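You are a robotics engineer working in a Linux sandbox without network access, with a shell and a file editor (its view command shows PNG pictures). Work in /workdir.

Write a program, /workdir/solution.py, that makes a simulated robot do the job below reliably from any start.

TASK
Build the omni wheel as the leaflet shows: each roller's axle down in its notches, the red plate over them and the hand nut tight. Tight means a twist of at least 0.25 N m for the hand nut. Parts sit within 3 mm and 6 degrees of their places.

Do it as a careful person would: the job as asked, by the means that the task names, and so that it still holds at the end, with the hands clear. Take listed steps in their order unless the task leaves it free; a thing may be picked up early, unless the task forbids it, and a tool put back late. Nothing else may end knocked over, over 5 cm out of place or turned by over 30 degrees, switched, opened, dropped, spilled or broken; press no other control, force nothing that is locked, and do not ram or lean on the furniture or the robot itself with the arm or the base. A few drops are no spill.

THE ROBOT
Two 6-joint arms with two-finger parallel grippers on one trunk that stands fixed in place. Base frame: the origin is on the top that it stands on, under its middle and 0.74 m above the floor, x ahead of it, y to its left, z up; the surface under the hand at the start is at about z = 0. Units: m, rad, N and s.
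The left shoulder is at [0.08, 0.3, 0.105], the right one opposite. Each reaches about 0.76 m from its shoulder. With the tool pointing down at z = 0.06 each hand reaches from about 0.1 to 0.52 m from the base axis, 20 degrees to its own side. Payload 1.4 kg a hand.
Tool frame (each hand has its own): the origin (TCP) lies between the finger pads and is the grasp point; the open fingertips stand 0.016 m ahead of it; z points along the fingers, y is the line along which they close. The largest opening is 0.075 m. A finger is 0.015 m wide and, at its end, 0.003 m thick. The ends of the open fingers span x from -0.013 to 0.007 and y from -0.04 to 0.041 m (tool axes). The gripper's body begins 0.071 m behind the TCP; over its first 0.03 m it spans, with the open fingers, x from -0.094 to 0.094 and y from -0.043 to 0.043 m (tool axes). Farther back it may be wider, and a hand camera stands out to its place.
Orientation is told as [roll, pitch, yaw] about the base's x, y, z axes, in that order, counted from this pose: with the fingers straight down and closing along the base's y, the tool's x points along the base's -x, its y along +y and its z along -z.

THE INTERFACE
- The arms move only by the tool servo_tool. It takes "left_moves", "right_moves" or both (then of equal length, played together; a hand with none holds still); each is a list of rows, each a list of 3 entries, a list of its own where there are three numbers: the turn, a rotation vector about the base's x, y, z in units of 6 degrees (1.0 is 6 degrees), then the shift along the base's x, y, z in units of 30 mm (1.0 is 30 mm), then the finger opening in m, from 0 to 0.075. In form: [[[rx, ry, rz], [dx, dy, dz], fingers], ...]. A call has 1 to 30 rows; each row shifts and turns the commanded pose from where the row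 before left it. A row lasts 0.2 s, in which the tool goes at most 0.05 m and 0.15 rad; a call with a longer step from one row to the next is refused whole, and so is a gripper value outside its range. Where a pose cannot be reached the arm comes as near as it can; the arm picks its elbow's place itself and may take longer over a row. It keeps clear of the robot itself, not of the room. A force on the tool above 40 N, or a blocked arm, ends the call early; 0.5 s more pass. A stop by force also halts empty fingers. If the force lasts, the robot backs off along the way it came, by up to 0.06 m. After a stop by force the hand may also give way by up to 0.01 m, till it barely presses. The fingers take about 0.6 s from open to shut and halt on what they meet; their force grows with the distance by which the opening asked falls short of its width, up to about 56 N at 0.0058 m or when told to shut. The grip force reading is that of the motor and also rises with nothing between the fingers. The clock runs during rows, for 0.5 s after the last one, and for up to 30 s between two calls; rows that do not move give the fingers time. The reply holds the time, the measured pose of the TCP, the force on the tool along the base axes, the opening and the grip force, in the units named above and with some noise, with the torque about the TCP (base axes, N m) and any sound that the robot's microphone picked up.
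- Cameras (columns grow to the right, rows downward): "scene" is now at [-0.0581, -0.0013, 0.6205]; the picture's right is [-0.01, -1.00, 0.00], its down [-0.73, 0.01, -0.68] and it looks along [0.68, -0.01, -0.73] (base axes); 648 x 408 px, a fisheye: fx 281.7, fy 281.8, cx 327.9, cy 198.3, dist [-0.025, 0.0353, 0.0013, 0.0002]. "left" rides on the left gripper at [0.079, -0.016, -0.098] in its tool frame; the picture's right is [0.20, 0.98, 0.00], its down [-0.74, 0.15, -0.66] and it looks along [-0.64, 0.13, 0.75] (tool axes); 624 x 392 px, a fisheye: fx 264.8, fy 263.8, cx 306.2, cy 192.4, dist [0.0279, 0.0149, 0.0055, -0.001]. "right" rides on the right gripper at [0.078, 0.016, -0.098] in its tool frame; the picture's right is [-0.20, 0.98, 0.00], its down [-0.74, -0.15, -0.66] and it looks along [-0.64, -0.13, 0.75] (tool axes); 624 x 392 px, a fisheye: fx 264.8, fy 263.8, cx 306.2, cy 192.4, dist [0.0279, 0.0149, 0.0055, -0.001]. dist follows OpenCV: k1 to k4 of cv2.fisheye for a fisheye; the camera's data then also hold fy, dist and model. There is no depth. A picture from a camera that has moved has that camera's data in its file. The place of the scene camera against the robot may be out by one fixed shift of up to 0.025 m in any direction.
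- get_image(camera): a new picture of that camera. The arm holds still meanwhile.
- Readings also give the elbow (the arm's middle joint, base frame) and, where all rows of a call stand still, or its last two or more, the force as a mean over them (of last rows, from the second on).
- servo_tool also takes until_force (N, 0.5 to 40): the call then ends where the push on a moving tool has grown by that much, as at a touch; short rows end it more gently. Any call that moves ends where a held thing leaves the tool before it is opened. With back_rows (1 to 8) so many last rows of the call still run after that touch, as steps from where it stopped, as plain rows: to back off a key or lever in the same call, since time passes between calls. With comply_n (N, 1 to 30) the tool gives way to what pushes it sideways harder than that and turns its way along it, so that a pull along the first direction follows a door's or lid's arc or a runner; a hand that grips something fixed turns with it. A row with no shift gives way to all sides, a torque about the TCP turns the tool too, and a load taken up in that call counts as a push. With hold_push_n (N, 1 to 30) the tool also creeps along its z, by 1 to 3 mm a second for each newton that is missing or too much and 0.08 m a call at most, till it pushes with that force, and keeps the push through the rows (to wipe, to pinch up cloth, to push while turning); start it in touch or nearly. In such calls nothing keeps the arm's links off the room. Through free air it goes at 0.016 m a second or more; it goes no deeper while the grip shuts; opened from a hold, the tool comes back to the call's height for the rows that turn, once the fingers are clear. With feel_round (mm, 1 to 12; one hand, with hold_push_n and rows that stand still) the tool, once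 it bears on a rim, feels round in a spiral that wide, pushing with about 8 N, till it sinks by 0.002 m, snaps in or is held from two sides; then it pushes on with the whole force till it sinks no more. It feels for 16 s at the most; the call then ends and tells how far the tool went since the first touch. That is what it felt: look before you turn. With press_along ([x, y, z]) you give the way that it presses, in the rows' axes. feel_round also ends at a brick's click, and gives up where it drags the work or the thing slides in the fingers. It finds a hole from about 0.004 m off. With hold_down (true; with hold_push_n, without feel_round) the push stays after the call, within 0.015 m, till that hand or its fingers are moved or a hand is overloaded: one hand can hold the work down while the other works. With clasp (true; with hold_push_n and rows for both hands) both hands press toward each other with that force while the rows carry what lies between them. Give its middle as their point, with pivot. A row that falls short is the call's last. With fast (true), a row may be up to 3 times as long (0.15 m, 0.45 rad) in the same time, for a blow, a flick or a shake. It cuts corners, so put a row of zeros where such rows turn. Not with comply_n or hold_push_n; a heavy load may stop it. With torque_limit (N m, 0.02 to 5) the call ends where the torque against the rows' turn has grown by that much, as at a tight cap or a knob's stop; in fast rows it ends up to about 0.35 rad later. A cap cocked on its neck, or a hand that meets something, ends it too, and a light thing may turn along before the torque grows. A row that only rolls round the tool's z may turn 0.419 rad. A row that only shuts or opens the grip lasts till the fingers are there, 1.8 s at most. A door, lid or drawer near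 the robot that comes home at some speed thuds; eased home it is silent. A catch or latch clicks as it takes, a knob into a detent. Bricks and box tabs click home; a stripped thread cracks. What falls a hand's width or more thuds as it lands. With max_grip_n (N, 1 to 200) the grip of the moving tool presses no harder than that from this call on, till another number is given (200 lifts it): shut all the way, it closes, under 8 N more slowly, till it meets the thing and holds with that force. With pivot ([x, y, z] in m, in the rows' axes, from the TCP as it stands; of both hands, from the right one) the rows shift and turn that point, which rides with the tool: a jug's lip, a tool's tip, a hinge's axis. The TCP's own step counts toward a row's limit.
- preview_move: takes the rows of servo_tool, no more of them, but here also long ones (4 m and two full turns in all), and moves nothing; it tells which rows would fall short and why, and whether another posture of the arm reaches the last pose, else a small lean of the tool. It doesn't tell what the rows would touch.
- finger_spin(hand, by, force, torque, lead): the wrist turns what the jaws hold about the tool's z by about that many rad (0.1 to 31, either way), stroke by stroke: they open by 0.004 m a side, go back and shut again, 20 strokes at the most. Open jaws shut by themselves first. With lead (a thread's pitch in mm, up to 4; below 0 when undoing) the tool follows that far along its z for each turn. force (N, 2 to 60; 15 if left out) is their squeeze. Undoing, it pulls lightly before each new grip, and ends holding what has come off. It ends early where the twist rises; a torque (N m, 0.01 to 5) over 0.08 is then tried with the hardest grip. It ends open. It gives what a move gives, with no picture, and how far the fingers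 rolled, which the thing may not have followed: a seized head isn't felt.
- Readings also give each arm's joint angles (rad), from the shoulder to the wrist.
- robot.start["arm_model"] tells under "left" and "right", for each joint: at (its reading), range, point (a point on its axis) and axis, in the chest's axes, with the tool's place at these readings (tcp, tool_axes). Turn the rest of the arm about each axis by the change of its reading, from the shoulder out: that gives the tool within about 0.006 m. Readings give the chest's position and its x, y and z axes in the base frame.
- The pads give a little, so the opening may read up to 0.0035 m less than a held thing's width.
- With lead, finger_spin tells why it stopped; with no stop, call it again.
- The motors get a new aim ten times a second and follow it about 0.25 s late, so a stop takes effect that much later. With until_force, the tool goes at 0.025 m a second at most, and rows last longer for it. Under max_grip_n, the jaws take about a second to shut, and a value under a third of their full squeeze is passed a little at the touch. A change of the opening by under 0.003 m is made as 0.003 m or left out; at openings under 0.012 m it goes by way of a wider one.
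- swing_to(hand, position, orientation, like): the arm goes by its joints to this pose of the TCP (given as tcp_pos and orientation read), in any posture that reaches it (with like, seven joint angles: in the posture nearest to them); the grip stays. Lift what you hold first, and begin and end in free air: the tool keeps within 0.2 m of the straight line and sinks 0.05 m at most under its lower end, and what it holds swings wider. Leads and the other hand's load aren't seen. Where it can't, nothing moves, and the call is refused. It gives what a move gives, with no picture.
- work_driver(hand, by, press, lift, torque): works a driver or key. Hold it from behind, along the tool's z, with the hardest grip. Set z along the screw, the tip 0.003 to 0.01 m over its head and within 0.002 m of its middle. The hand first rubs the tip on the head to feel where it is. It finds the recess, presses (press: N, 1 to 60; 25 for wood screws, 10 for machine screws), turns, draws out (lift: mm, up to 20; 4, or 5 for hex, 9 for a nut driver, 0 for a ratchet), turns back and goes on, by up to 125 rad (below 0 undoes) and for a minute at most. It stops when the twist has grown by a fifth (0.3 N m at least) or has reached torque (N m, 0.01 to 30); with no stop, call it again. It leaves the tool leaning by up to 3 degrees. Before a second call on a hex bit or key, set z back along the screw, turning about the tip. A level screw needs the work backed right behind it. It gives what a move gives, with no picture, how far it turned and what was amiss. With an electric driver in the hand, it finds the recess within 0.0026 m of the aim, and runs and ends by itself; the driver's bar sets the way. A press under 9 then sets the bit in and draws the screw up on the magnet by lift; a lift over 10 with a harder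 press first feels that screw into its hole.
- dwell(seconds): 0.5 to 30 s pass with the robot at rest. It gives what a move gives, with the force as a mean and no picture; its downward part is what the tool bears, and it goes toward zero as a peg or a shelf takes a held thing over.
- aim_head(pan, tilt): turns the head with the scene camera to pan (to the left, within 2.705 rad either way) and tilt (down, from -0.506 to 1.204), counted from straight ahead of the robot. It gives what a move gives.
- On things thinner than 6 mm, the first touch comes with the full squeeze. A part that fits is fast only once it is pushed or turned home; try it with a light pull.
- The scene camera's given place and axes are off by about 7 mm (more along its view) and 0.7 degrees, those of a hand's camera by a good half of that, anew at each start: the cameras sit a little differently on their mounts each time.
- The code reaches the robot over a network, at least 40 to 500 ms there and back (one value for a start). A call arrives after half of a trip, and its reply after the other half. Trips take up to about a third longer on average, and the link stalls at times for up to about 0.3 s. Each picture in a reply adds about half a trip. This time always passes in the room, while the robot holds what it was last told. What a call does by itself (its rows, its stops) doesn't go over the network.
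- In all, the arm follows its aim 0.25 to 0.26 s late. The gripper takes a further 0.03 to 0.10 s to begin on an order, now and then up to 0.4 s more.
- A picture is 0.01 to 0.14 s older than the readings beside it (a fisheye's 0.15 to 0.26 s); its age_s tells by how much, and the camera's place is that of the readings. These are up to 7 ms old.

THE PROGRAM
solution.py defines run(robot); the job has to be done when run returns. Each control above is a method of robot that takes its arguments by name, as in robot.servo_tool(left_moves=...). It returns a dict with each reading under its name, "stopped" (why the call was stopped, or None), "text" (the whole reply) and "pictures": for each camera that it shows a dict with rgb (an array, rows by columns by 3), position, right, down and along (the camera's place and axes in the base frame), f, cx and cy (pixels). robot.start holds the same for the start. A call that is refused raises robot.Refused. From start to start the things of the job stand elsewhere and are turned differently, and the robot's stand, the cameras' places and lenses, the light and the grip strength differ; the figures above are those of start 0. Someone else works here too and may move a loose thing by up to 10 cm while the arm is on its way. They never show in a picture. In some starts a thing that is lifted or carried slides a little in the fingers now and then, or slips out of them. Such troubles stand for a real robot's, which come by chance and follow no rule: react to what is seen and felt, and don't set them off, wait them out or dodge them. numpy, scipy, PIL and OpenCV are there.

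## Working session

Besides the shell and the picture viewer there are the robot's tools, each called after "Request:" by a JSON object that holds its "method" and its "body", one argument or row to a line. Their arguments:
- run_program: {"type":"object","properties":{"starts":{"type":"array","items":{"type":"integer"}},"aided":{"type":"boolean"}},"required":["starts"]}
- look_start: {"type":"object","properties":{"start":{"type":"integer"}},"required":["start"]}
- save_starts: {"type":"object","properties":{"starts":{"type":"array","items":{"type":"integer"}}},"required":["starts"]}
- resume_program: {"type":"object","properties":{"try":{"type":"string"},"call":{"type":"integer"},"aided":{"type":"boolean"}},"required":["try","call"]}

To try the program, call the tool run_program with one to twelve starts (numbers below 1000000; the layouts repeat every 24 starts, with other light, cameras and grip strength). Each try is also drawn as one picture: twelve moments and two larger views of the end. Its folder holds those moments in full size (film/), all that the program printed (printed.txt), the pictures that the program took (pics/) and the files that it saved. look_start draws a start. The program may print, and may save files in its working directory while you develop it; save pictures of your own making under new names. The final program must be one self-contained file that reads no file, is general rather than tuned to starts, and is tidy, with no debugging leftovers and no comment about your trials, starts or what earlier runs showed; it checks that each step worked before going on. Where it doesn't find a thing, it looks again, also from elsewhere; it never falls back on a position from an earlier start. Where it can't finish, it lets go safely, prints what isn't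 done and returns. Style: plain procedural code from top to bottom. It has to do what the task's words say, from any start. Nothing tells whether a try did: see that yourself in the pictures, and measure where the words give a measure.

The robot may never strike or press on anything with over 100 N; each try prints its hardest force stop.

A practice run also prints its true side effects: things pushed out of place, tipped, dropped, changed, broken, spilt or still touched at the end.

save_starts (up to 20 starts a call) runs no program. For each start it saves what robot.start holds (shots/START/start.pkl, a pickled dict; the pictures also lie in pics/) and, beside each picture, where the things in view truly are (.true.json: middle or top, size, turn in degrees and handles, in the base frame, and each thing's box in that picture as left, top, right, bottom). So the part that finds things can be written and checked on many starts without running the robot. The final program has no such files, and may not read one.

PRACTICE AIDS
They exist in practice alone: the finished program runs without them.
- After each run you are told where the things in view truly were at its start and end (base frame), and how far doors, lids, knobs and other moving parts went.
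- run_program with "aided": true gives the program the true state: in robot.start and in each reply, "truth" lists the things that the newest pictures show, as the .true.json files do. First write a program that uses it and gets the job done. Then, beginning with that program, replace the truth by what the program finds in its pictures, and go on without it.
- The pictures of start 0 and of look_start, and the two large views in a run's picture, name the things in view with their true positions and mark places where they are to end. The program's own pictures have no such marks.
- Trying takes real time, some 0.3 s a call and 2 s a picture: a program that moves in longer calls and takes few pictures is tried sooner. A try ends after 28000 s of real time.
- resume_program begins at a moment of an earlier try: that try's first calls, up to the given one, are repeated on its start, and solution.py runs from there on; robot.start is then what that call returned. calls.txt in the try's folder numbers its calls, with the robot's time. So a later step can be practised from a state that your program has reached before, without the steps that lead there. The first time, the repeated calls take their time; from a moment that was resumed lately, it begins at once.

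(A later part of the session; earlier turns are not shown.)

```bash
cd /workdir; cat src/e_job.py
```

```text
# ---------------------------------------------------------------- fetching parts

def grasps(kind, yaw, pitch, lean):
    """Tool poses in a part's frame that have it between the pads, with the fingertips as low as they can go."""
    rotations = turn(Z, yaw) @ turn(X, lean) @ turn(Y, pitch) @ DOWN
    on_part, on_pad, ground = {"roller": (0, (-4.5, 0, 8), -12), "plate": (13, (-1.5, 0, 7), 1.8),
                               "nut": (11, (-4.5, 0, 9), 0)}.get(kind, (45, (-2.5, 0, 9), 34.3))
    places = on_part * Z - rotations @ on_pad
    tips = np.column_stack(combinations([-6, 5], [-22, 22], [16]))
    lowest = places[:, 2] + (rotations[:, 2] @ tips.T).min(axis=1)
    return pose(rotations, (places + np.outer(np.maximum(ground + 2.2 - lowest, 0), Z)) * MM)


def inward(arm, thing):
    """The direction from a part toward the ring in which an arm works best."""
    out = (thing["pose"][:3, 3] - arm["base"]) * (1, 1, 0)
    return unit(out) * np.sign(0.3 - norm(out))


def rakes(job, arm, thing):
    """Costs and tool poses in a part's frame that set the shut fingertips on it, to draw it within reach."""
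    pitch, roll = combinations(np.array([0, 20, 40, 50, 55, 60, 64, 68]) * DEG, np.arange(-105, 106, 15) * DEG)
    x, y, _ = thing["pose"][:3, 3] - arm["base"]
    rotations = turn(Z, np.arctan2(y, x)) @ turn(Y, -pitch) @ turn(Z, roll) @ DOWN
    top = thing["pose"][:3, 3] - 6 * MM * inward(arm, thing) + (10 * MM if thing["kind"] == "roller" else NUT_TOP) * Z
    tools = pose(rotations, top) @ pose(at=-16 * MM * Z)
    costs = 15 + 2 * pitch + effort(job, arm, tools, 0, thing) + bad_luck(job, arm, thing, tools)
    return costs, inv(thing["pose"]) @ tools


def grasp_choices(job, arm, thing, extra=0):
    """The ways to take a part, each as cost, arm, part, tool pose in its frame and opening. A rake's opening is 0."""
    kind, choices = thing["kind"], []
    pitches = np.array([42, 34, 25, 10, 0, -10, -20, -30, -38, -45, -50]) * DEG
    leans = np.array([0, -10, 10] + [-20, 20, -30, 30] * near_robot(thing) if kind == "roller" else [0]) * DEG
    yaw, pitch, lean = combinations(np.arange(24) * 15 * DEG, pitches, leans)
    askew = abs(np.sin(yaw)) if kind == "roller" else abs(np.sin(3 * yaw)) * (kind == "nut")
    holds, askew = grasps(kind, yaw, pitch, lean), askew.round(2)
    costs = abs(pitch) / (15 * DEG) + abs(lean) / (7 * DEG) + (askew > 0) * (3 + 2 * askew)
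    costs += bad_luck(job, arm, thing, thing["pose"] @ holds)
    narrowest = GRIP_WIDTH[kind] + (9 if kind == "roller" and on_wheel(job, thing) else 14) * MM
    for share in np.unique(askew):
        group, opening = askew == share, np.interp(share, [0, 1], [narrowest, 56 * MM])
        totals = costs[group] + effort(job, arm, thing["pose"] @ holds[group], opening, thing)
        choices += [(total, hold, opening) for total, hold in zip(totals, holds[group])]
    if kind not in STUDDED and apart(thing, job["wheel"]) > 0.1:
        choices += [(total, hold, 0) for total, hold in zip(*rakes(job, arm, thing))]
    return [(total + extra, arm, thing, hold, opening) for total, hold, opening in choices if np.isfinite(total)]


def near_robot(thing):
    return bool(thing["pose"][0, 3] < 0.22)


def permitted(job, arm, thing, hold, opening):
    """Whether the robot, which keeps its arms off its own body, would come over a part and go down to it."""
    for height in [0, HOVER] * near_robot(thing):
        row = row_for(*difference(arm["aim"], as_read(arm, backed(thing["pose"] @ hold, height))), opening)
        if "no clear posture" in job["robot"].preview_move(**{arm["name"] + "_moves": [row]})["text"]:
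            return False
    return True


def best_choice(job, choices):
    """Arm, part, tool pose and opening of the cheapest grasp that the robot permits, or None."""
    for cost, *choice in sorted(choices, key=lambda choice: choice[0])[:150]:
        if permitted(job, *choice):
            debug("grasp", choice[0], choice[1], cost, choice[2])  #DBG
            return choice
    return None


def misses(job, thing):
    """The attempts to take a part from about this place that have failed."""
    return [attempt for attempt in job["missed"] if apart(thing, attempt) < 25 * MM]


def bad_luck(job, arm, thing, tools):
    """A cost for tool poses that grows with each failed attempt, most for the same arm turned the same way."""
    costs = np.zeros(len(tools))
    for attempt in misses(job, thing):
        unlike = np.sum((tools - attempt["tool"])[:, :3, :3] ** 2, axis=(1, 2))
        costs += 2 + (attempt["arm"] == arm["name"]) * (2 + 6 * np.exp(-3 * unlike))
    return costs


def reach_for(job, arm, thing):
    """Comes over a part by sight and goes down to it."""
    for _ in range(6):
        choice = best_choice(job, grasp_choices(job, arm, thing))
        if not choice:
            raise RuntimeError(f"the {arm['name']} hand can't get at the {thing['kind']}")
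        expected, (hold, opening) = thing["pose"], choice[2:]
        job["attempt"] = {"pose": expected, "arm": arm["name"], "tool": expected @ hold}
        travel(job, arm, backed(expected @ hold, HOVER), opening)
        look_at(job, arm, thing)
        shift, spin = difference(expected, thing["pose"])
        if norm(shift) < 5 * MM and norm(spin) < 6 * DEG and permitted(job, *choice):
            break
    move(job, arm, [backed(thing["pose"] @ hold, 22 * MM)], 10 * MM)
    expected = thing["pose"]
    if opening:
        look_at(job, arm, thing)
    if norm(difference(expected, thing["pose"])[0]) > 5 * MM:
        raise RuntimeError(f"the {thing['kind']} has moved")
    move(job, arm, [backed(thing["pose"] @ hold, 15 * MM), thing["pose"] @ hold], 5 * MM)
    hand_view(job, arm)  #DBG
    if opening and difference(thing["pose"] @ hold, tool_of(arm))[0][2] > 8 * MM:
        raise RuntimeError(f"the fingers don't get down beside the {thing['kind']}")


def pick_up(job, arm, thing):
    """Takes a part and lifts it; one that can't be taken where it lies is only drawn nearer. Tells whether it is held."""
    reach_for(job, arm, thing)
    if arm["opening"] == 0:
        pressing, pull = raised(tool_of(arm), -14 * MM), pose(at=45 * MM * inward(arm, thing))
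        follow(job, arm, [pressing, pull @ pressing], 4 * MM)
        hand_view(job, arm)  #DBG
        move(job, arm, [raised(pull @ pressing, 30 * MM), backed(pull @ pressing, 0.09)], 12 * MM)
        job["missed"].append(job.pop("attempt"))
        thing["pose"] = pull @ thing["pose"]
        locate(job, arm, thing, hand_view(job, arm))
        return False
    set_fingers(job, arm, 0)
    if not max(GRIP_WIDTH[thing["kind"]] - 6 * MM, 4 * MM) < arm["width"] < 46 * MM:
        raise RuntimeError(f"the fingers missed the {thing['kind']}")
    job["things"] = [other for other in job["things"] if other is not thing]
    arm["held"] = {"kind": thing["kind"], "pose": inv(tool_of(arm)) @ thing["pose"], "looks": 0}
    move(job, arm, [raised(tool_of(arm), 5 * MM), backed(tool_of(arm), HOVER)], 12 * MM)
    del job["attempt"]
    return True


def let_go(job, arm, gap):
    """Stops pressing, parts the fingers by a gap and draws them back."""
    tool = tool_of(arm)
    follow(job, arm, [tool], rest=0)
    arm["held"] = None
    set_fingers(job, arm, arm["width"] + gap)
    move(job, arm, [backed(tool, HOVER)], 12 * MM)


def put_down(job, arm):
    """Lays what a hand holds on a bare place of the table where the building arm can get at it from all sides."""
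    kind, builder = arm["held"]["kind"], dict(job["builder"], held=None)
    room = cv2.distanceTransform(np.uint8(job["bare"]), cv2.DIST_L2, 5)[::4, ::4] * 5 * MM
    places = job["grid"][::4, ::4] + REST_HEIGHT[kind] * Z
    costs = 150 * np.maximum(RADIUS[kind] + 25 * MM - room, 0) + 3 * norm(places - tool_of(arm)[:3, 3], axis=-1)
    costs += 40 * np.maximum(RADIUS[kind] + 0.1 - inside_table(job, places), 0)
    costs += 40 * np.maximum(abs(norm(places - builder["base"], axis=-1) - 0.32) - 0.12 + RADIUS[kind], 0)
    index, yaw, tilt = combinations(np.argsort(costs.ravel())[:150], np.arange(12) * 30 * DEG, [0, 8 * DEG])
    spots = pose(turn(Z, yaw), places.reshape(-1, 3)[index])
    upward = arm["held"]["pose"][2, :3]
    less_slanted = pose(turn(unit(np.cross(Z, upward)), tilt), np.outer(tilt * RADIUS[kind], Z))
    tools = spots @ less_slanted @ inv(arm["held"]["pose"])
    costs = costs.ravel()[index] + 30 * tilt + effort(job, arm, raised(tools, 4 * MM), arm["width"] + 12 * MM)
    square = grasps(kind, *combinations(np.arange(0, 359 * DEG, SYMMETRY[kind]), [0], [0]))
    best = np.argsort(costs)[:300]
    efforts = [effort(dict(job, arms=[builder]), builder, spots[best] @ hold, 56 * MM) for hold in square]
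    costs = costs[best] + np.sort(np.minimum(efforts, 12), axis=0)[:len(square) // 2].mean(axis=0)
    if not np.isfinite(costs.min()):
        raise RuntimeError(f"there is no place to put the {kind} down")
    tool = tools[best[costs.argmin()]]
    debug("put", arm, spots[best[costs.argmin()]], costs.min())  #DBG
    travel(job, arm, backed(tool, HOVER))
    follow(job, arm, [raised(tool, 10 * MM), raised(tool, -8 * MM)], 8 * MM)
    thing = {"kind": kind, "pose": tool_of(arm) @ arm["held"]["pose"], "fit": 1, "seen": 1}
    debug("down", thing)  #DBG
    if kind in STUDDED:
        job["wheel"] = thing
    else:
        job["things"].append(thing)
    let_go(job, arm, 14 * MM)


def search(job, kind, round_):
    """Moves the arms elsewhere, so that all three cameras see other parts of the table."""
    for arm in job["arms"]:
        park(job, arm, [120, 20, -30, 80, -60, 50][round_ % 6] * DEG)
        if kind != "hub":
            view = hand_view(job, arm)
            view["hidden"] |= mask_of(view, job["wheel"]["pose"], [prism(circle(85 * MM), 0, 30 * MM)])
            note_parts(job, view, kind, tool_of(arm)[:3, 3], 0.25)


def next_part(job, kind):
    """The arm and the loose part of a kind that is easiest to get. Doubtful parts are tried only after a search."""
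    for round_ in range(7):
        survey(job)
        choices = []
        for thing in [thing for thing in job["things"] if thing["kind"] == kind]:
            failures = len(misses(job, thing))
            if round_ >= (failures - 1 if believable(thing) else 2 + 5 * failures):
                extra = 10 * (1 - thing["fit"]) + 30 * min(apart(thing, job["wheel"]), 0.15)
                extra -= 100 * on_wheel(job, thing)
                for arm in job["arms"]:
                    choices += grasp_choices(job, arm, thing, extra + 5 * (arm is not job["builder"]))
        choice = best_choice(job, choices)
        if choice:
            return choice[:2]
        search(job, kind, round_)
    raise RuntimeError(f"no loose {kind} is to be found within reach")


def held_squarely(arm, slack=1.0):
    """Whether the part lies in the fingers so that it can be measured and fitted."""
    axle, _, upward = arm["held"]["pose"][:3, :3].T
    if arm["held"]["kind"] == "roller":
        return abs(axle[1]) < 0.17 and abs(axle @ turn(Y, 4 * DEG) @ X) > np.cos(19 * DEG * slack)
    return abs(upward[2]) > np.cos(7 * DEG * slack)


def fetch(job, kind):
    """Gets a part squarely into the building hand, by way of a nearer place on the table if need be."""
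    for _ in range(12):
        arm, thing = next_part(job, kind)
        if arm is not job["builder"]:
            park(job, job["builder"], 20 * DEG)
        if pick_up(job, arm, thing):
            if measure_held(arm, hand_view(job, arm)) and arm is job["builder"] and held_squarely(arm):
                return
            put_down(job, arm)
        if arm is not job["builder"]:
            park(job, arm)
    raise RuntimeError(f"no {kind} could be taken squarely")


# ---------------------------------------------------------------- building the wheel

def come_over(job, arm, places, costs, height):
    """Carries the held part to a height over the best of some places on the wheel. Gives that place."""
    tools = job["wheel"]["pose"] @ places @ inv(arm["held"]["pose"])
    costs = costs + effort(job, arm, tools, arm["width"] + 8 * MM, job["wheel"])
    if not np.isfinite(costs.min()):
        raise RuntimeError(f"the hand can't bring the {arm['held']['kind']} to its place")
    travel(job, arm, raised(tools[costs.argmin()], height))
    return places[costs.argmin()]


def line_up(job, arm, place, height):
    """Brings the held part to a height over its place on the wheel, by sight. Gives the tool pose that fits it."""
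    lead = np.zeros(3)
    for attempt, tolerance in enumerate(np.array([1.2, 1.2, 1.5, 1.8, 2.2, 3]) * MM):
        measure_held(arm, look_at(job, arm, job["wheel"]))
        goal = job["wheel"]["pose"] @ place
        shift, spin = difference(tool_of(arm) @ arm["held"]["pose"], raised(goal, height))
        debug("line", height, shift, spin)  #DBG
        if norm(shift[:2]) > 25 * MM or not held_squarely(arm, 1.4):
            break
        there = norm(shift * (1, 1, 0.15)) < tolerance and norm(spin) < 3 * DEG
        if attempt and not there:
            lead[:2] += np.clip(shift[:2] / 2, -1 * MM, 1 * MM)
        tool = pose(at=lead) @ goal @ inv(arm["held"]["pose"])
        if there:
            return tool
        move(job, arm, [raised(tool, height + max(-shift[2] / 2, 10 * MM)), raised(tool, height)], 8 * MM)
    raise RuntimeError(f"the {arm['held']['kind']} could not be lined up with its place")


def lower_into(job, arm, place, offset, height, depth):
    """Lines the held part up over a place on the wheel, and lowers it till it bears. Gives where it stands off that place."""
    tool = line_up(job, arm, place @ pose(at=offset), height)
    follow(job, arm, [raised(tool, height - 2 * MM), raised(tool, -depth)], 3 * MM)
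    if arm["held"]["kind"] == "plate":
        measure_held(arm, hand_view(job, arm))
    else:
        look_at(job, arm, job["wheel"])
    debug("line", 0, *difference(tool_of(arm) @ arm["held"]["pose"], job["wheel"]["pose"] @ place))  #DBG
    return (inv(job["wheel"]["pose"] @ place) @ tool_of(arm) @ arm["held"]["pose"])[:3, 3]


def roller_places(index):
    """The ways to hold a roller in some seats, and what their leaning costs."""
    index, flip, lean = combinations(index, [0, np.pi], np.array([0, -10, 10, -18, 18]) * DEG)
    return seat_of(index) @ pose(turn(Z, flip) @ turn(X, lean)), abs(lean) / (6 * DEG)


def seat_roller(job, arm):
    fetch(job, "roller")
    place = come_over(job, arm, *roller_places(np.flatnonzero(~job["filled"])), HOVER)
    for along, allowed in np.array([[0, 2.2], [0, 2.2], [1.5, 3], [-1.5, 3], [0, 5]]) * MM:
        _, aside, height = lower_into(job, arm, place, along * X, 18 * MM, 6 * MM)
        if abs(aside) < 1.5 * MM and height < allowed:
            job["filled"][round(np.arctan2(place[1, 3], place[0, 3]) / SYMMETRY["hub"])] = True
            let_go(job, arm, 8 * MM)
            check_seats(job, look_at(job, arm, job["wheel"]))
            return
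        move(job, arm, [raised(tool_of(arm), 28 * MM - height)], 5 * MM)
    raise RuntimeError("the roller doesn't go down into its notches")


def seat_rollers(job, arm):
    """Seats rollers till a look from two sides shows all eight in place. Gives the last picture."""
    for _ in range(14):
        if job["filled"].all() or strays(job, "roller"):
            view = inspect_wheel(job, arm, 2)
            if job["filled"].all():
                return view
        debug("mark", job, "roller", job["filled"].sum())  #DBG
        seat_roller(job, arm)
    raise RuntimeError("the rollers don't stay in their seats")


def fit_plate(job, arm, post_turn):
    fetch(job, "plate")
    plate = {"kind": "plate", "pose": tool_of(arm) @ arm["held"]["pose"]}
    angles = post_turn - square_turn(hand_view(job, arm), plate) + np.arange(4) * 90 * DEG
    place = come_over(job, arm, pose(turn(Z, angles), HUB_TOP * Z), 0, 55 * MM)
    line_up(job, arm, place, 46 * MM)
    for _ in range(3):
        height = lower_into(job, arm, place, np.zeros(3), 20 * MM, 7 * MM)[2]
        if height < 3 * MM:
            job["wheel"]["kind"] = "wheel"
            let_go(job, arm, 14 * MM)
            return
        move(job, arm, [raised(tool_of(arm), 28 * MM - height)], 5 * MM)
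    raise RuntimeError("the plate doesn't go down over the post")


def round_stud(centre, first, last, count=16):
    """Tool poses that hold the nut at a centre, from one heading to another."""
    return pose(at=centre + 4 * MM * Z) @ grasps("nut", *combinations(np.linspace(first, last, count), [0], [0]))


def turning_range(job, arm):
    """The first and last heading of the longest clockwise stroke that the wrist and the room allow."""
    joints = joints_for(arm, round_stud(job["wheel"]["pose"][:3, 3] + NUT_SEAT * Z, 0, -715 * DEG, 144))
    free = reachable(arm, joints, 0.12) & (clearance(job, arm, joints, NUT_OPENING, job["wheel"])[0] > 15 * MM)
    steps = max(np.split(np.arange(144), np.flatnonzero(~free)), key=len)
    return (steps[0] + 1) * -5 * DEG, steps[-1] * -5 * DEG


def start_nut(job, arm):
    """Sets the nut on the stud and gives it a first stroke under a light push, so that the thread takes."""
    fetch(job, "nut")
    first, last = turning_range(job, arm)
    nut = round_stud(np.zeros(3), first - 10 * DEG, last)[0] @ arm["held"]["pose"]
    place = pose(turn(Z, [heading(nut) - heading(job["wheel"]["pose"])]), STUD_TOP * Z)
    place = come_over(job, arm, place, 0, 25 * MM)
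    for offset in np.array([[0, 0, 0], [1, 0, 0], [-0.5, 1, 0], [-0.5, -1, 0]]) * MM:
        height = lower_into(job, arm, place, offset, 7 * MM, 14 * MM)[2]
        if height < -5 * MM:
            wheel, spins = job["wheel"]["pose"], pose(turn(Z, np.linspace(0, last - first + 20 * DEG, 16)))
            follow(job, arm, wheel @ spins @ inv(wheel) @ raised(tool_of(arm), -5 * MM))
            let_go(job, arm, NUT_OPENING - arm["width"])
            return
        move(job, arm, [raised(tool_of(arm), 17 * MM - height)], 5 * MM)
    raise RuntimeError("the nut doesn't go onto the stud")


def grip_nut(job, arm, tools):
    """Turns the open fingers back through some poses and shuts them on the nut, their tips well above the plate."""
    move(job, arm, tools, 15 * MM)
    lead = 0
    for _ in range(4):
        sag = difference(tool_of(arm), tools[-1])[0][2]
        if abs(sag) < 1.5 * MM:
            break
        lead += 1.2 * sag
        move(job, arm, [raised(tools[-1], lead)], 5 * MM)
    set_fingers(job, arm, 0)
    if abs(arm["width"] - GRIP_WIDTH["nut"]) > 5 * MM:
        raise RuntimeError("the fingers missed the nut")


def tighten(job, arm, centre, angle, last, idle):
    """Bears down so that the wheel holds on the table, and turns the nut step by step. Gives the twist reached."""
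    depth, push, twists = 0, 0, [0]
    for _ in range(40):
        wanted = min(21 + 2 * np.sum(np.array(twists) > 0.15), 31)
        depth = np.clip(depth + min(wanted - push, 12) * 1.1 * MM, 0, 0.11)
        step = (push > 16) * np.clip((TWIST_AIMED + 0.03 - twists[-1]) / 1.3, 2 * DEG, 11 * DEG)
        angle = max(angle - step, last)
        reply = follow(job, arm, round_stud(centre - depth * Z, angle, angle, 1), 5 * MM, rest=3)
        push = reply[arm["name"] + "_ft_force"][2]
        twists += [reply[arm["name"] + "_torque"][2] - idle] if step else []
        if twists[-1] > TWIST_AIMED or angle == last or reply["stopped"]:
            break
    follow(job, arm, round_stud(centre, angle, angle, 1), 8 * MM)
    debug("twists", np.array(twists) * 100, idle, depth / MM)  #DBG
    return max(twists)


def screw_nut(job, arm):
    """Runs the nut down stroke by stroke, each centred by sight, and tightens it. Gives the twist reached.

    The nut counts as tight when it is seen to be down and has stood the twist again in a new, higher grip.
    """
    first, last = turning_range(job, arm)
    if first - last < 75 * DEG:
        raise RuntimeError("the hand has no room to turn the nut")
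    home, gaps, firm, idle = job["wheel"]["pose"][:3, 3], [], [], job["idle twists"]
    travel(job, arm, round_stud(home + (NUT_SEAT + 35 * MM) * Z, last, last)[0], NUT_OPENING)
    for _ in range(80):
        nut = nut_on_stud(job, look_at(job, arm, job["wheel"]))
        if nut is None:
            raise RuntimeError("the nut is not on the stud")
        gaps.append(nut[2, 3] - job["wheel"]["pose"][2, 3] - NUT_SEAT)
        stalled = len(gaps) > 4 and gaps[-5] - gaps[-1] < 0.2 * MM * (first - last)
        if len(firm) >= (2 if gaps[-1] < 0.35 * MM else 4):
            if gaps[-1] > 2.5 * MM:
                raise RuntimeError("the nut jams before it is down on the plate")
            return max(firm)
        centre, start = nut[:3, 3] + len(firm) * MM * Z, first - (first - heading(nut)) % SYMMETRY["nut"]
        angle = last + (heading(tool_of(arm)) + np.pi - last + 1) % (2 * np.pi) - 1
        grip_nut(job, arm, round_stud(centre, angle, start))
        if idle and (gaps[-1] < 1.1 * MM or stalled):
            twist = tighten(job, arm, centre, start, last, np.median(idle))
            firm = firm + [twist] if twist > TWIST_NEEDED + 0.05 else []
        else:
            centres = np.linspace(centre, [*home[:2], centre[2] - 3 * MM], 16)
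            idle.append(follow(job, arm, round_stud(centres, start, last), rest=2)[arm["name"] + "_torque"][2])
        set_fingers(job, arm, NUT_OPENING)
    raise RuntimeError("the nut doesn't get tight")


def new_arm(name, side):
    base = np.array([0.06, 0.3 * side, 0])
    return {"name": name, "side": side, "base": base, "stated": {"base": base}, "opening": WIDE_OPEN, "held": None,
            "errors": np.zeros(6), "covariance": np.diag([0.012] * 3 + [0.045] * 3 + [0] * 6) ** 2,
            "landmark": pose(), "last read": np.zeros(6), "free moves": 1, "mount found": False}


def begin(robot):
    grid = table_grid(*WHOLE_TABLE, 5 * MM)
    return {"robot": robot, "arms": [new_arm("left", 1), new_arm("right", -1)], "random": np.random.default_rng(0),
            "wheel": None, "things": [], "missed": [], "setbacks": 0, "wheel moves": 0, "leaflet": None,
            "idle twists": [], "filled": np.zeros(8, bool), "grid": grid, "bare": np.zeros(grid.shape[:2], bool)}


def find_wheel(job, views):
    """Finds the wheel, gives it to the nearer arm to build, and looks it over."""
    for round_ in range(6):
        survey(job)
        if job["wheel"]:
            nearer = min(job["arms"], key=lambda arm: norm(arm["base"] - job["wheel"]["pose"][:3, 3]))
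            builder = job.setdefault("builder", nearer)
            park(job, next(arm for arm in job["arms"] if arm is not builder))
            for plate in strays(job, "plate"):
                if pick_up(job, builder, plate):
                    measure_held(builder, hand_view(job, builder))
                    put_down(job, builder)
            try:
                return inspect_wheel(job, builder, views)
            except RuntimeError as trouble:
                print("Looking again:", trouble)
        search(job, "hub", round_)
    raise RuntimeError("the wheel is not to be found within reach")


def make_room(job, arm):
    """Carries the wheel to a better place if the hand can't work all round it where it stands."""
    cleared = dict(job, things=[thing for thing in job["things"] if thing["kind"] != "roller"])
    hold, worst = grasps("roller", *np.zeros((3, 1))), 0
    for index in np.flatnonzero(~job["filled"]):
        places, costs = roller_places(index)
        tools = job["wheel"]["pose"] @ places @ hold
        worst = max(worst, min(costs + effort(cleared, arm, tools, 32 * MM, job["wheel"])))
    first, last = turning_range(job, arm)
    debug("room", worst, (first - last) / DEG)  #DBG
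    if (worst > 5 or first - last < 130 * DEG) and job["wheel moves"] < 3:
        job["wheel moves"] += 1
        pick_up(job, arm, job["wheel"])
        job["wheel"]["fit"] = 0
        put_down(job, arm)
        inspect_wheel(job, arm, 3)


def free_hands(job):
    """Raises both hands, and lays down what they still hold."""
    for arm in job["arms"]:
        if arm["held"] and arm["width"] < 4 * MM:
            arm["held"] = None
        if not arm["held"] and arm["opening"] == 0:
            set_fingers(job, arm, arm["width"] + 14 * MM)
        tool = tool_of(arm)
        ways = [raised(tool, min(20 * MM, 0.09 - tool[2, 3])), backed(tool, 0.11 - tool[2, 3])]
        if tool[2, 3] < 0.085:
            move(job, arm, [way for way in ways if reachable(arm, joints_for(arm, way))], 12 * MM)
        if arm["held"]:
            survey(job)
            put_down(job, arm)


def build(job):
    """Takes up the job from wherever it stands. Gives the twist of the nut."""
    free_hands(job)
    view = find_wheel(job, 2 if job["setbacks"] else 4)
    arm = job["builder"]
    if job["wheel"]["kind"] == "hub":
        make_room(job, arm)
        view = seat_rollers(job, arm)
        debug("mark", job, "plate")  #DBG
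        fit_plate(job, arm, square_turn(view, job["wheel"]))
        view = inspect_wheel(job, arm, 1)
    if nut_on_stud(job, view) is None:
        debug("mark", job, "nut")  #DBG
        if job["setbacks"]:
            note_parts(job, view, "nut", job["wheel"]["pose"][:3, 3], 0.09)
        make_room(job, arm)
        start_nut(job, arm)
    debug("mark", job, "screw")  #DBG
    return screw_nut(job, arm)


def left_to_do(job):
    if job["wheel"] and job["wheel"]["kind"] == "wheel":
        return "the hand nut is not tight"
    return f"{8 - job['filled'].sum()} rollers are not seated, the plate is not on and the hand nut is not tight"


def run(robot):
    robot = _Proxy(robot)  #DBG
    job, twist = begin(robot), None
    _S["job"] = job  #DBG
    while twist is None and job["setbacks"] < 20:
        try:
            if job["leaflet"] is None:
                find_room(job)
                survey(job)
            for arm in job["arms"]:
                if not arm["mount found"]:
                    find_mount(job, arm)
            twist = build(job)
        except (RuntimeError, robot.Refused) as trouble:
            print("Setback:", trouble)
            job["setbacks"] += 1
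            job["missed"] += filter(None, [job.pop("attempt", None)])
    try:
        free_hands(job)
        if "builder" in job:
            park(job, job["builder"], 0)
    except (RuntimeError, robot.Refused) as trouble:
        print("The hands are not clear:", trouble)
    print(f"The wheel is built; the nut took {twist:.2f} N m." if twist else f"Not done: {left_to_do(job)}.")
```

```bash
cd /workdir; dev/S '029_start35*' | cut -c1-1800; ls runs | tail -8; ls runs/029_start35 | head -30; cat runs/029_start35/printed.txt | tail -30 | cut -c1-200; cat dev/L
```

```text
== 35: [79] DROP roller [-1.2  2.2  0. ]; [82] the roller slipped out of the fingers; [157] DROP roller [-8.8  6.9 -0. ]; [160] the roller slipped out of the fingers; [304] DROP plate [ 2.   0.1 -0. ]; [307] the plate slipped out of the fingers; [312] Looking again: the plate lies loose on the hub; [382] DROP nut [ 0.7 23.1  0. ]; [385] the nut slipped out of the fingers; [589] the nut is not on the stud; [635] the fingers missed the nut; [775] the nut is not on the stud; [2686] Not done: the hand nut is not tight.; 
   (20) 4 12 1 6   (18) 9 2 5 7   (20) 11 10 7 16   (18) 10 7 7 8   (18) 9 4 6 6   (18) 9 11 10 12   (18) 15 11 15 11   (18) 7 7 8 5   (18) 10 8 6 7   (18) 6 8 10 10   (18) 10 11 11 20   (18) 9 9 11 13   (18) 7 4 7 9   (18) 9 10 7 8   (18) 5 6 7 9   (18) 8 9 10 8   (18) 8 7 8 10   (18) 10 10 10 7   (18) 10 12 10 9   (18) 10 8 10 8   (18) 11 7 8 7   (18) 10 8 6 12   (18) 11 10 11 10   (18) 6 9 7 7   (18) 9 10 11 4   (18) 6 5 7 7   (18) 9 6 8 5   (18) 11 4 7 8   (18) 9 10 12 6   (18) 7 9 8 8   (18) 10 8 10 7   (18) 9 4 6 5   (17) 12 13 12 11   (18) 4 9 4 6   (18) 13 8 10 16   (18) 10 9 10 10   (18) 10 8 12 9   (18) 11 13 11 11   (17) 7 5 7 10   (18) 9 9 7 10   (18) 8 8 8 9   (18) 8 9 3 9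   (18) 6 12 7 7   (18) 12 10 9 9   (18) 8 7 12 8   (18) 16 11 13 13   (18) 9 9 11 10   (18) 7 7 7 8   (18) 5 6 6 4   (18) 3 8 10 5   (18) 6 7 2 6   (17) 8 9 7 7   (18) 7 10 8 8   (18) 7 9 9 7   (18) 8 8 6 7   (18) 6 10 7 6   (18) 5 8 11 7   (18) 8 10 6 7   (18) 6 4 4 11   (18) 9 0 9 7   (18) 8 6 4 2   (18) 3 5 5 6   (18) 5 6 7 9   (18) 6 7 7 4   (18) 11 5 7 5   (18) 9 5 9 9   (18) 8 12 6 12   (18) 8 9 9 9   (18) 7 5 6 10   (18) 4 5 10 6   (18) 10 7 10 6   (18) 7 8 6 7   (18) 8 6 5 7   (18) 9 11 7 8   (18) 9 9 11 8   (18) 7 10 10 6
029_start35 109 turns 39.36 final z 43.50..-4.69 seen [29.4 29.4 30.3] minfit 0.36
027_start30
028_start30
029_start24
029_start26
029_start29
029_start35
029_start38
029_start39
calls.txt
dbg.txt
film
film.png
job115.pkl
job1152.pkl
job1213.pkl
job1275.pkl
job145.pkl
job1617.pkl
job169.pkl
job1730.pkl
job189.pkl
job20.pkl
job2073.pkl
job209.pkl
job2188.pkl
job2225.pkl
job2262.pkl
job2325.pkl
job2491.pkl
job2604.pkl
job262.pkl
job341.pkl
job370.pkl
job393.pkl
job41.pkl
job553.pkl
job597.pkl
job644.pkl
[2686] Not done: the hand nut is not tight.
#!/bin/bash
awk -F'[][]' -v a=$2 -v b=$3 '$2>=a && $2<=b' /workdir/runs/$1/dbg.txt | grep -v "${4:-lag\|  > }" | sed 's/  */ /g' | cut -c1-${5:-190}; echo
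```

```bash
cd /workdir; cat src/d_look.py
```

```text
# ---------------------------------------------------------------- looking with the head

def head_view(job):
    """A head picture in which the robot is masked, and so is all but the table once that is known."""
    picture = job["robot"].get_image(camera="scene")["pictures"]["scene"]
    view = prepare(picture, stated_camera(picture) @ job["head error"])
    balls = robot_balls(job, job["arms"])
    sphere = unit(np.column_stack(combinations(*[np.linspace(-1, 1, 4)] * 3)))
    view["hidden"] = mask_of(view, pose(), balls[:, None, :3] + balls[:, None, 3:] * sphere) | job["off table"]
    return view


def find_room(job):
    """Aims the head over the table, and finds the leaflet and the table's edges."""
    for pan, tilt in [(-0.15, 1.0), (0.2, 0.9), (-0.5, 0.9)]:
        command(job, "aim_head", pan=pan, tilt=tilt)
        command(job, "dwell", seconds=0.5)
        job.update({"head error": pose(), "off table": False})
        view = head_view(job)
        bare = dict(view, hidden=np.zeros_like(view["hidden"]))
        view["camera"] = true_head_camera(bare, [arm["stated"]["base"] for arm in job["arms"]])
        job["head error"] = inv(bare["camera"]) @ view["camera"]
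        job["leaflet"] = find_leaflet(view)
        if job["leaflet"] is not None:
            leaflet = grown(leaflet_mask(view, job["leaflet"]), 1)
            job["edges"] = find_table(dict(view, hidden=view["hidden"] | leaflet), job["leaflet"])
            ground = on_plane(view, np.dstack(np.indices(leaflet.shape)[::-1]), 0)
            job["off table"] = ~grown(~leaflet, 4) | (inside_table(job, ground) < -10 * MM)
            return
    raise RuntimeError("the leaflet and the table are not to be seen")


def inside_table(job, points):
    normals, distances = job["edges"]
    return np.min(distances - points @ normals.T, axis=-1)


def in_sight(view, kind, frame):
    """The share of a part that a picture would show."""
    return 1 - sample(view["hidden"], project(view, apply(frame, np.vstack(solid(kind)))), 1).mean()


def on_wheel(job, thing):
    """Whether a loose part lies on or against the wheel."""
    return bool(job["wheel"]) and apart(thing, job["wheel"]) < WHEEL_RADIUS + RADIUS[thing["kind"]] - 8 * MM


def strays(job, kind):
    return [thing for thing in job["things"] if thing["kind"] == kind and believable(thing) and on_wheel(job, thing)]


def note_parts(job, view, kind, middle, half):
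    """Brings the map of loose parts up to date. What a picture can't show stays where it was last seen."""
    def within(thing):
        place, distinct = thing["pose"][:3, 3], view["close"] or not on_wheel(job, thing)
        return distinct and abs(place[:2] - middle[:2]).max() < half and inside_table(job, place) > -10 * MM

    def outdated(thing):
        replaced = any(apart(thing, other) < 20 * MM for other in found)
        return thing["kind"] == kind and (replaced or within(thing) and in_sight(view, kind, thing["pose"]) > 0.9)

    if view["close"]:
        view = dict(view, hidden=view["hidden"] | leaflet_mask(view, job["leaflet"]))
    found = [thing for thing in find_parts(view, kind, middle, half) if within(thing)]
    job["things"] = found + [thing for thing in job["things"] if not outdated(thing)]


def survey(job, kinds=("roller", "plate", "nut")):
    """Looks over the whole table for the wheel, for loose parts and for bare places."""
    view, wheel = head_view(job), job["wheel"]
    found = find_parts(view, wheel["kind"] if wheel else "hub", *WHOLE_TABLE)
    found = [thing for thing in found if believable(thing) and thing["seen"] > 0.4]
    if found and (not wheel or apart(wheel, found[0]) > 25 * MM):
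        job["wheel"] = found[0]
    pixels = project(view, job["grid"])
    job["bare"] = np.where(sample(view["hidden"], pixels, 1) > 0, job["bare"], sample(view["table"], pixels) > 0.5)
    if job["wheel"]:
        rim = prism(circle(70 * MM), 10 * MM, 22 * MM)
        view["hidden"] |= mask_of(view, (found + [job["wheel"]])[0]["pose"], [rim])
    for kind in kinds:
        note_parts(job, view, kind, *WHOLE_TABLE)
    debug("survey", job, view)  #DBG


# ---------------------------------------------------------------- looking with a hand

def hand_view(job, arm):
    """A picture of a hand's camera, once it is still, in which the fingers and what they hold are masked."""
    for _ in range(5):
        picture = job["robot"].get_image(camera=arm["name"])["pictures"][arm["name"]]
        stated_mount = arm.setdefault("stated mount", inv(arm["read"]) @ stated_camera(picture))
        before, arm["read"] = arm["read"], stated_camera(picture) @ inv(stated_mount)
        if norm(difference(before, arm["read"])[0]) < 1.7 * MM:
            break
    view = prepare(picture, tool_of(arm) @ arm.setdefault("mount", stated_mount), close=True)
    load = [apply(arm["held"]["pose"], piece) for piece in solid(arm["held"]["kind"])] if arm["held"] else []
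    view["hidden"] = grown(mask_of(view, tool_of(arm), finger_solid(arm["width"]) + load), 3)
    return view


def find_mount(job, arm):
    """Finds how a camera truly sits on its hand, from where it sees the open fingers."""
    set_fingers(job, arm, WIDE_OPEN)
    for bearing in (70 * DEG, 0, -40 * DEG, 110 * DEG):
        view, edges = hand_view(job, arm), finger_outline(arm["width"])
        view["hidden"][:] = False
        fingers = fit_outline(view, "nut", lambda _: edges, tool_of(arm), [6 * MM] * 3 + [0.2 * DEG] * 3,
                              (20, 14, 10, 6, 3, 2, 1.5))
        debug("mount", arm, view, fingers)  #DBG
        if fingers["fit"] > 0.5:
            arm["mount"], arm["mount found"] = inv(fingers["pose"]) @ view["camera"], True
            return
        park(job, arm, bearing)
    raise RuntimeError(f"the {arm['name']} camera doesn't make out its fingers")


def learn(arm, view, found, mapped):
    """A Kalman step on the joints' errors and on the pose of a part that lies still. Gives that pose.

    Unless it is the part that this hand saw last, it is taken to lie level and near its place on the map.
    In the arm's ready posture, the place of its tool is taken as read.
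    """
    read, ready = joints_for(arm["stated"], arm["read"]), link_frames(arm["stated"], READY_JOINTS)[-1]
    spoked, covariance = found["kind"] in SPOKED, arm["covariance"]
    covariance[:6, :6] += np.eye(6) * (0.001**2 + 0.007**2 * norm(read - arm["last read"]))
    ray = np.r_[apply(inv(found["pose"]), view["camera"][:3, 3]), 0, 0, 0] * (0.003 if spoked else 0.012)
    noise = np.diag([0.25 * MM] * 3 + [0.2 * DEG if spoked else 2 * DEG] * 3) ** 2
    noise += np.outer(ray, ray) + 2 * found["covariance"]
    in_tool = arm["mount"] @ inv(view["camera"]) @ found["pose"]

    def offset(errors):
        return (ready - link_frames(arm["stated"], READY_JOINTS + errors)[-1])[..., :3, 3]

    def compare():
        errors = arm["errors"] + 1e-5 * np.eye(7, 6, -1)
        seen = pose(at=offset(errors)) @ link_frames(arm["stated"], read + errors)[-1] @ in_tool
        misses = np.array([to_vector(inv(arm["landmark"]) @ frame) for frame in seen])
        slopes = np.c_[(misses[0] - misses[1:]).T / 1e-5, np.eye(6)]
        return misses[0], slopes, inv(slopes @ covariance @ slopes.T + noise)

    miss, slopes, weight = compare()
    surprise = miss @ weight @ miss  #DBG
    if miss @ weight @ miss > 25:
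        arm["landmark"] = pose(turn(Z, heading(found["pose"])), [*mapped[:2, 3], REST_HEIGHT[found["kind"]]])
        miss = np.maximum(compare()[0], [-1, -1, 0, -1, -1, -1])
        doubt = np.maximum([4 * MM, 4 * MM, 0.7 * MM, 0.7 * DEG, 0.7 * DEG, 1], 0.7 * abs(miss))
        if found["kind"] in STUDDED:
            doubt[2:5] = 0.3 * MM, 0.1 * DEG, 0.1 * DEG
        covariance[6:], covariance[:, 6:] = 0, 0
        covariance[6:, 6:] = np.diag(doubt**2)
        miss, slopes, weight = compare()
    gain = covariance @ slopes.T @ weight
    covariance -= gain @ slopes @ covariance
    arm["covariance"] = (covariance + covariance.T) / 2
    arm["errors"] = arm["errors"] + gain[:6] @ miss
    arm["base"] = arm["stated"]["base"] + offset(arm["errors"])
    arm["landmark"] = arm["landmark"] @ from_vector(gain[6:] @ miss)
    arm["last read"], view["camera"] = read, tool_of(arm) @ arm["mount"]
    debug("learn", arm, view, found, miss, surprise)  #DBG
    return tool_of(arm) @ in_tool if spoked else arm["landmark"]


def measure_held(arm, view):
    """Finds how the part lies in the fingers. Tells whether the picture leaves no doubt about that."""
    held, tool = arm["held"], view["camera"] @ inv(arm["mount"])
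    kind, before, fingers = held["kind"], tool @ held["pose"], finger_solid(arm["width"])
    view = dict(view, hidden=grown(mask_of(view, tool, fingers), 3))
    unmoved = fit_outline(view, kind, outline_of(kind), before, [0.1 * MM] * 3 + [0.1 * DEG] * 3, (1.5,))["fit"] > 0.35
    if kind == "roller":
        view["hidden"] = grown(mask_of(view, tool, [piece[piece[:, 0] > 0] for piece in fingers]), 1)
    found, steady = measure(view, kind, before), measure(view, kind, before, play=0.1)
    if held["looks"] and steady["fit"] > found["fit"] - 0.04:
        found = steady
    if found["fit"] < 0.8 and not unmoved:
        found = max(found, measure(view, kind, before, (20, 14, 9, 6, 4, 3, 2, 1.5)), key=lambda thing: thing["fit"])
    debug("held", arm, view, found, {"fit": unmoved})  #DBG
    if believable(found) and (found["fit"] > 0.68 or not unmoved):
        shift, spin = difference(before, found["pose"])
        slid = norm(np.cross(shift, unit((before - view["camera"])[:3, 3]))) > 0.5 * MM or norm(spin) > 5 * DEG
        held["looks"] = 1 if slid else held["looks"] + 1
        held["pose"] = inv(tool) @ between(before, found["pose"], 1 / min(held["looks"], 3))
    return believable(found) or unmoved


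def is_seated(job, thing):
    """Whether a part that was seen is one of the rollers in the hub."""
    seats = (job["wheel"]["pose"] @ seat_of(np.arange(8)))[job["filled"] & (thing["kind"] == "roller")]
    return any(apart(thing, {"pose": seat}) < 9 * MM and abs(seat[:, 0] @ thing["pose"][:, 0]) > 0.97 for seat in seats)


def locate(job, arm, thing, view):
    """Measures a part in a picture of a hand's camera. Tells whether it is there."""
    kind = thing["kind"]
    found = [measure(view, kind, thing["pose"])]
    if found[0]["fit"] < 0.85 or is_seated(job, found[0]):
        found += find_parts(view, kind, thing["pose"][:3, 3], 0.05)
    found = [other for other in found
             if believable(other) and apart(thing, other) < 0.06 + RADIUS[kind] and not is_seated(job, other)]
    if not found:
        debug("missing", arm, view, thing)  #DBG
        return False
    found = min(found, key=lambda other: apart(thing, other) - 0.04 * other["fit"])
    alike = round((heading(thing["pose"]) - heading(found["pose"])) / SYMMETRY[kind]) * SYMMETRY[kind]
    found = measure(view, kind, found["pose"] @ pose(turn(Z, alike)), (1.5,))
    thing.update(found, pose=learn(arm, view, found, thing["pose"]))
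    return True


def look_at(job, arm, thing, view=None):
    """Measures a part and gives the picture. One that isn't there is struck off the map, and the step broken off."""
    view = view or hand_view(job, arm)
    if not locate(job, arm, thing, view):
        job["things"] = [other for other in job["things"] if other is not thing]
        raise RuntimeError(f"the {thing['kind']} is not where it was last seen")
    return view


def off_seat(view, seat, roller):
    """How far a roller lies from a seat, across the line of sight."""
    ray = unit(seat[:3, 3] - view["camera"][:3, 3])
    return norm([*np.cross(roller[:3, 3] - seat[:3, 3], ray), 15 * MM * np.cross(roller[:3, 0], seat[:3, 0]) @ ray])


def check_seats(job, view):
    """Notes which of the seats in sight hold a roller, and which rollers lie loose on or by the hub."""
    hub, askew = job["wheel"]["pose"], []
    seats = hub @ seat_of(np.arange(8))
    stud = mask_of(view, hub, [prism(circle(6 * MM), HUB_TOP, STUD_TOP)])
    view = dict(view, hidden=view["hidden"] | view["red"] | stud)
    for index, seat in enumerate(seats):
        if in_sight(view, "roller", seat) > 0.8 and unit(view["camera"][:3, 3] - seat[:3, 3])[2] > 0.77:
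            spread = [8 * MM] * 3 + [4 * DEG, 4 * DEG, 20 * DEG]
            roller = fit_outline(view, "roller", seated_outline, seat, spread, (3, 2, 1.5, 1.5))
            there = roller["fit"] > 0.5 and colour_match(view, "roller", seat)
            job["filled"][index] = there and off_seat(view, seat, roller["pose"]) < 1.5 * MM
            job["things"] = [thing for thing in job["things"] if apart(thing, {"pose": seat}) > 12 * MM]
            if there and not job["filled"][index]:
                askew.append(dict(roller, kind="roller", pose=seat))
            debug("seat", index, view, seat, dict(roller, fit=roller["fit"] * there))  #DBG
    for seat in [*seats[job["filled"]], *(roller["pose"] for roller in askew)]:
        view["hidden"] |= grown(mask_of(view, seat, solid("roller")), 3)
    note_parts(job, view, "roller", hub[:3, 3], 0.09)
    job["things"] += askew
    debug("seats", job)  #DBG


def nut_on_stud(job, view):
    """The pose of the nut, or None if it isn't on the stud."""
    yaw, height = combinations(np.arange(4) * 15 * DEG, NUT_SEAT + np.array([2, 8]) * MM)
    spread = [0.07 * MM, 0.07 * MM, 6 * MM, 0.2 * DEG, 0.2 * DEG, 20 * DEG]
    nut = max((fit_outline(view, "nut", outline_of("nut"), guess, spread, (8, 5, 3, 2, 1.5))
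               for guess in job["wheel"]["pose"] @ pose(turn(Z, yaw), np.outer(height, Z))), key=lambda fit: fit["fit"])
    debug("nut", job, view, nut)  #DBG
    inside = mask_of(view, nut["pose"], solid("nut")) & ~view["hidden"]
    return nut["pose"] if nut["fit"] > 0.42 and view["red"][inside].mean() < 0.4 else None


def inspect_wheel(job, arm, views):
    """Looks at the wheel from several sides, unless a part lies loose on it. That also trues up the arm."""
    yaw, pitch = combinations(np.arange(24) * 15 * DEG, [0, 15 * DEG, 30 * DEG])
    rolls, is_open = [], job["wheel"]["kind"] == "hub"
    for _ in range(views):
        middle = job["wheel"]["pose"][:3, 3] * (1, 1, 0) + HUB_TOP * Z
        tools = pose(turn(Z, yaw) @ turn(Y, pitch) @ DOWN, middle) @ pose(at=(-0.018, 0, -0.085))
        roll = joints_for(arm, tools)[:, 5]
        costs = effort(job, arm, tools, WIDE_OPEN) + 6 * abs(pitch - len(rolls) % 2 * 24 * DEG)
        costs += sum(5 * np.exp(-(roll - other) ** 2) for other in rolls)
        if not np.isfinite(costs.min()):
            raise RuntimeError("the hand can't get over the wheel")
        rolls.append(roll[costs.argmin()])
        travel(job, arm, tools[costs.argmin()])
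        view = hand_view(job, arm)
        if is_open and job["setbacks"]:
            note_parts(job, view, "plate", middle, 0.12)
            if strays(job, "plate"):
                raise RuntimeError("the plate lies loose on the hub")
        look_at(job, arm, job["wheel"], view)
        if is_open:
            check_seats(job, view)
            if strays(job, "roller"):
                break
    return view
```

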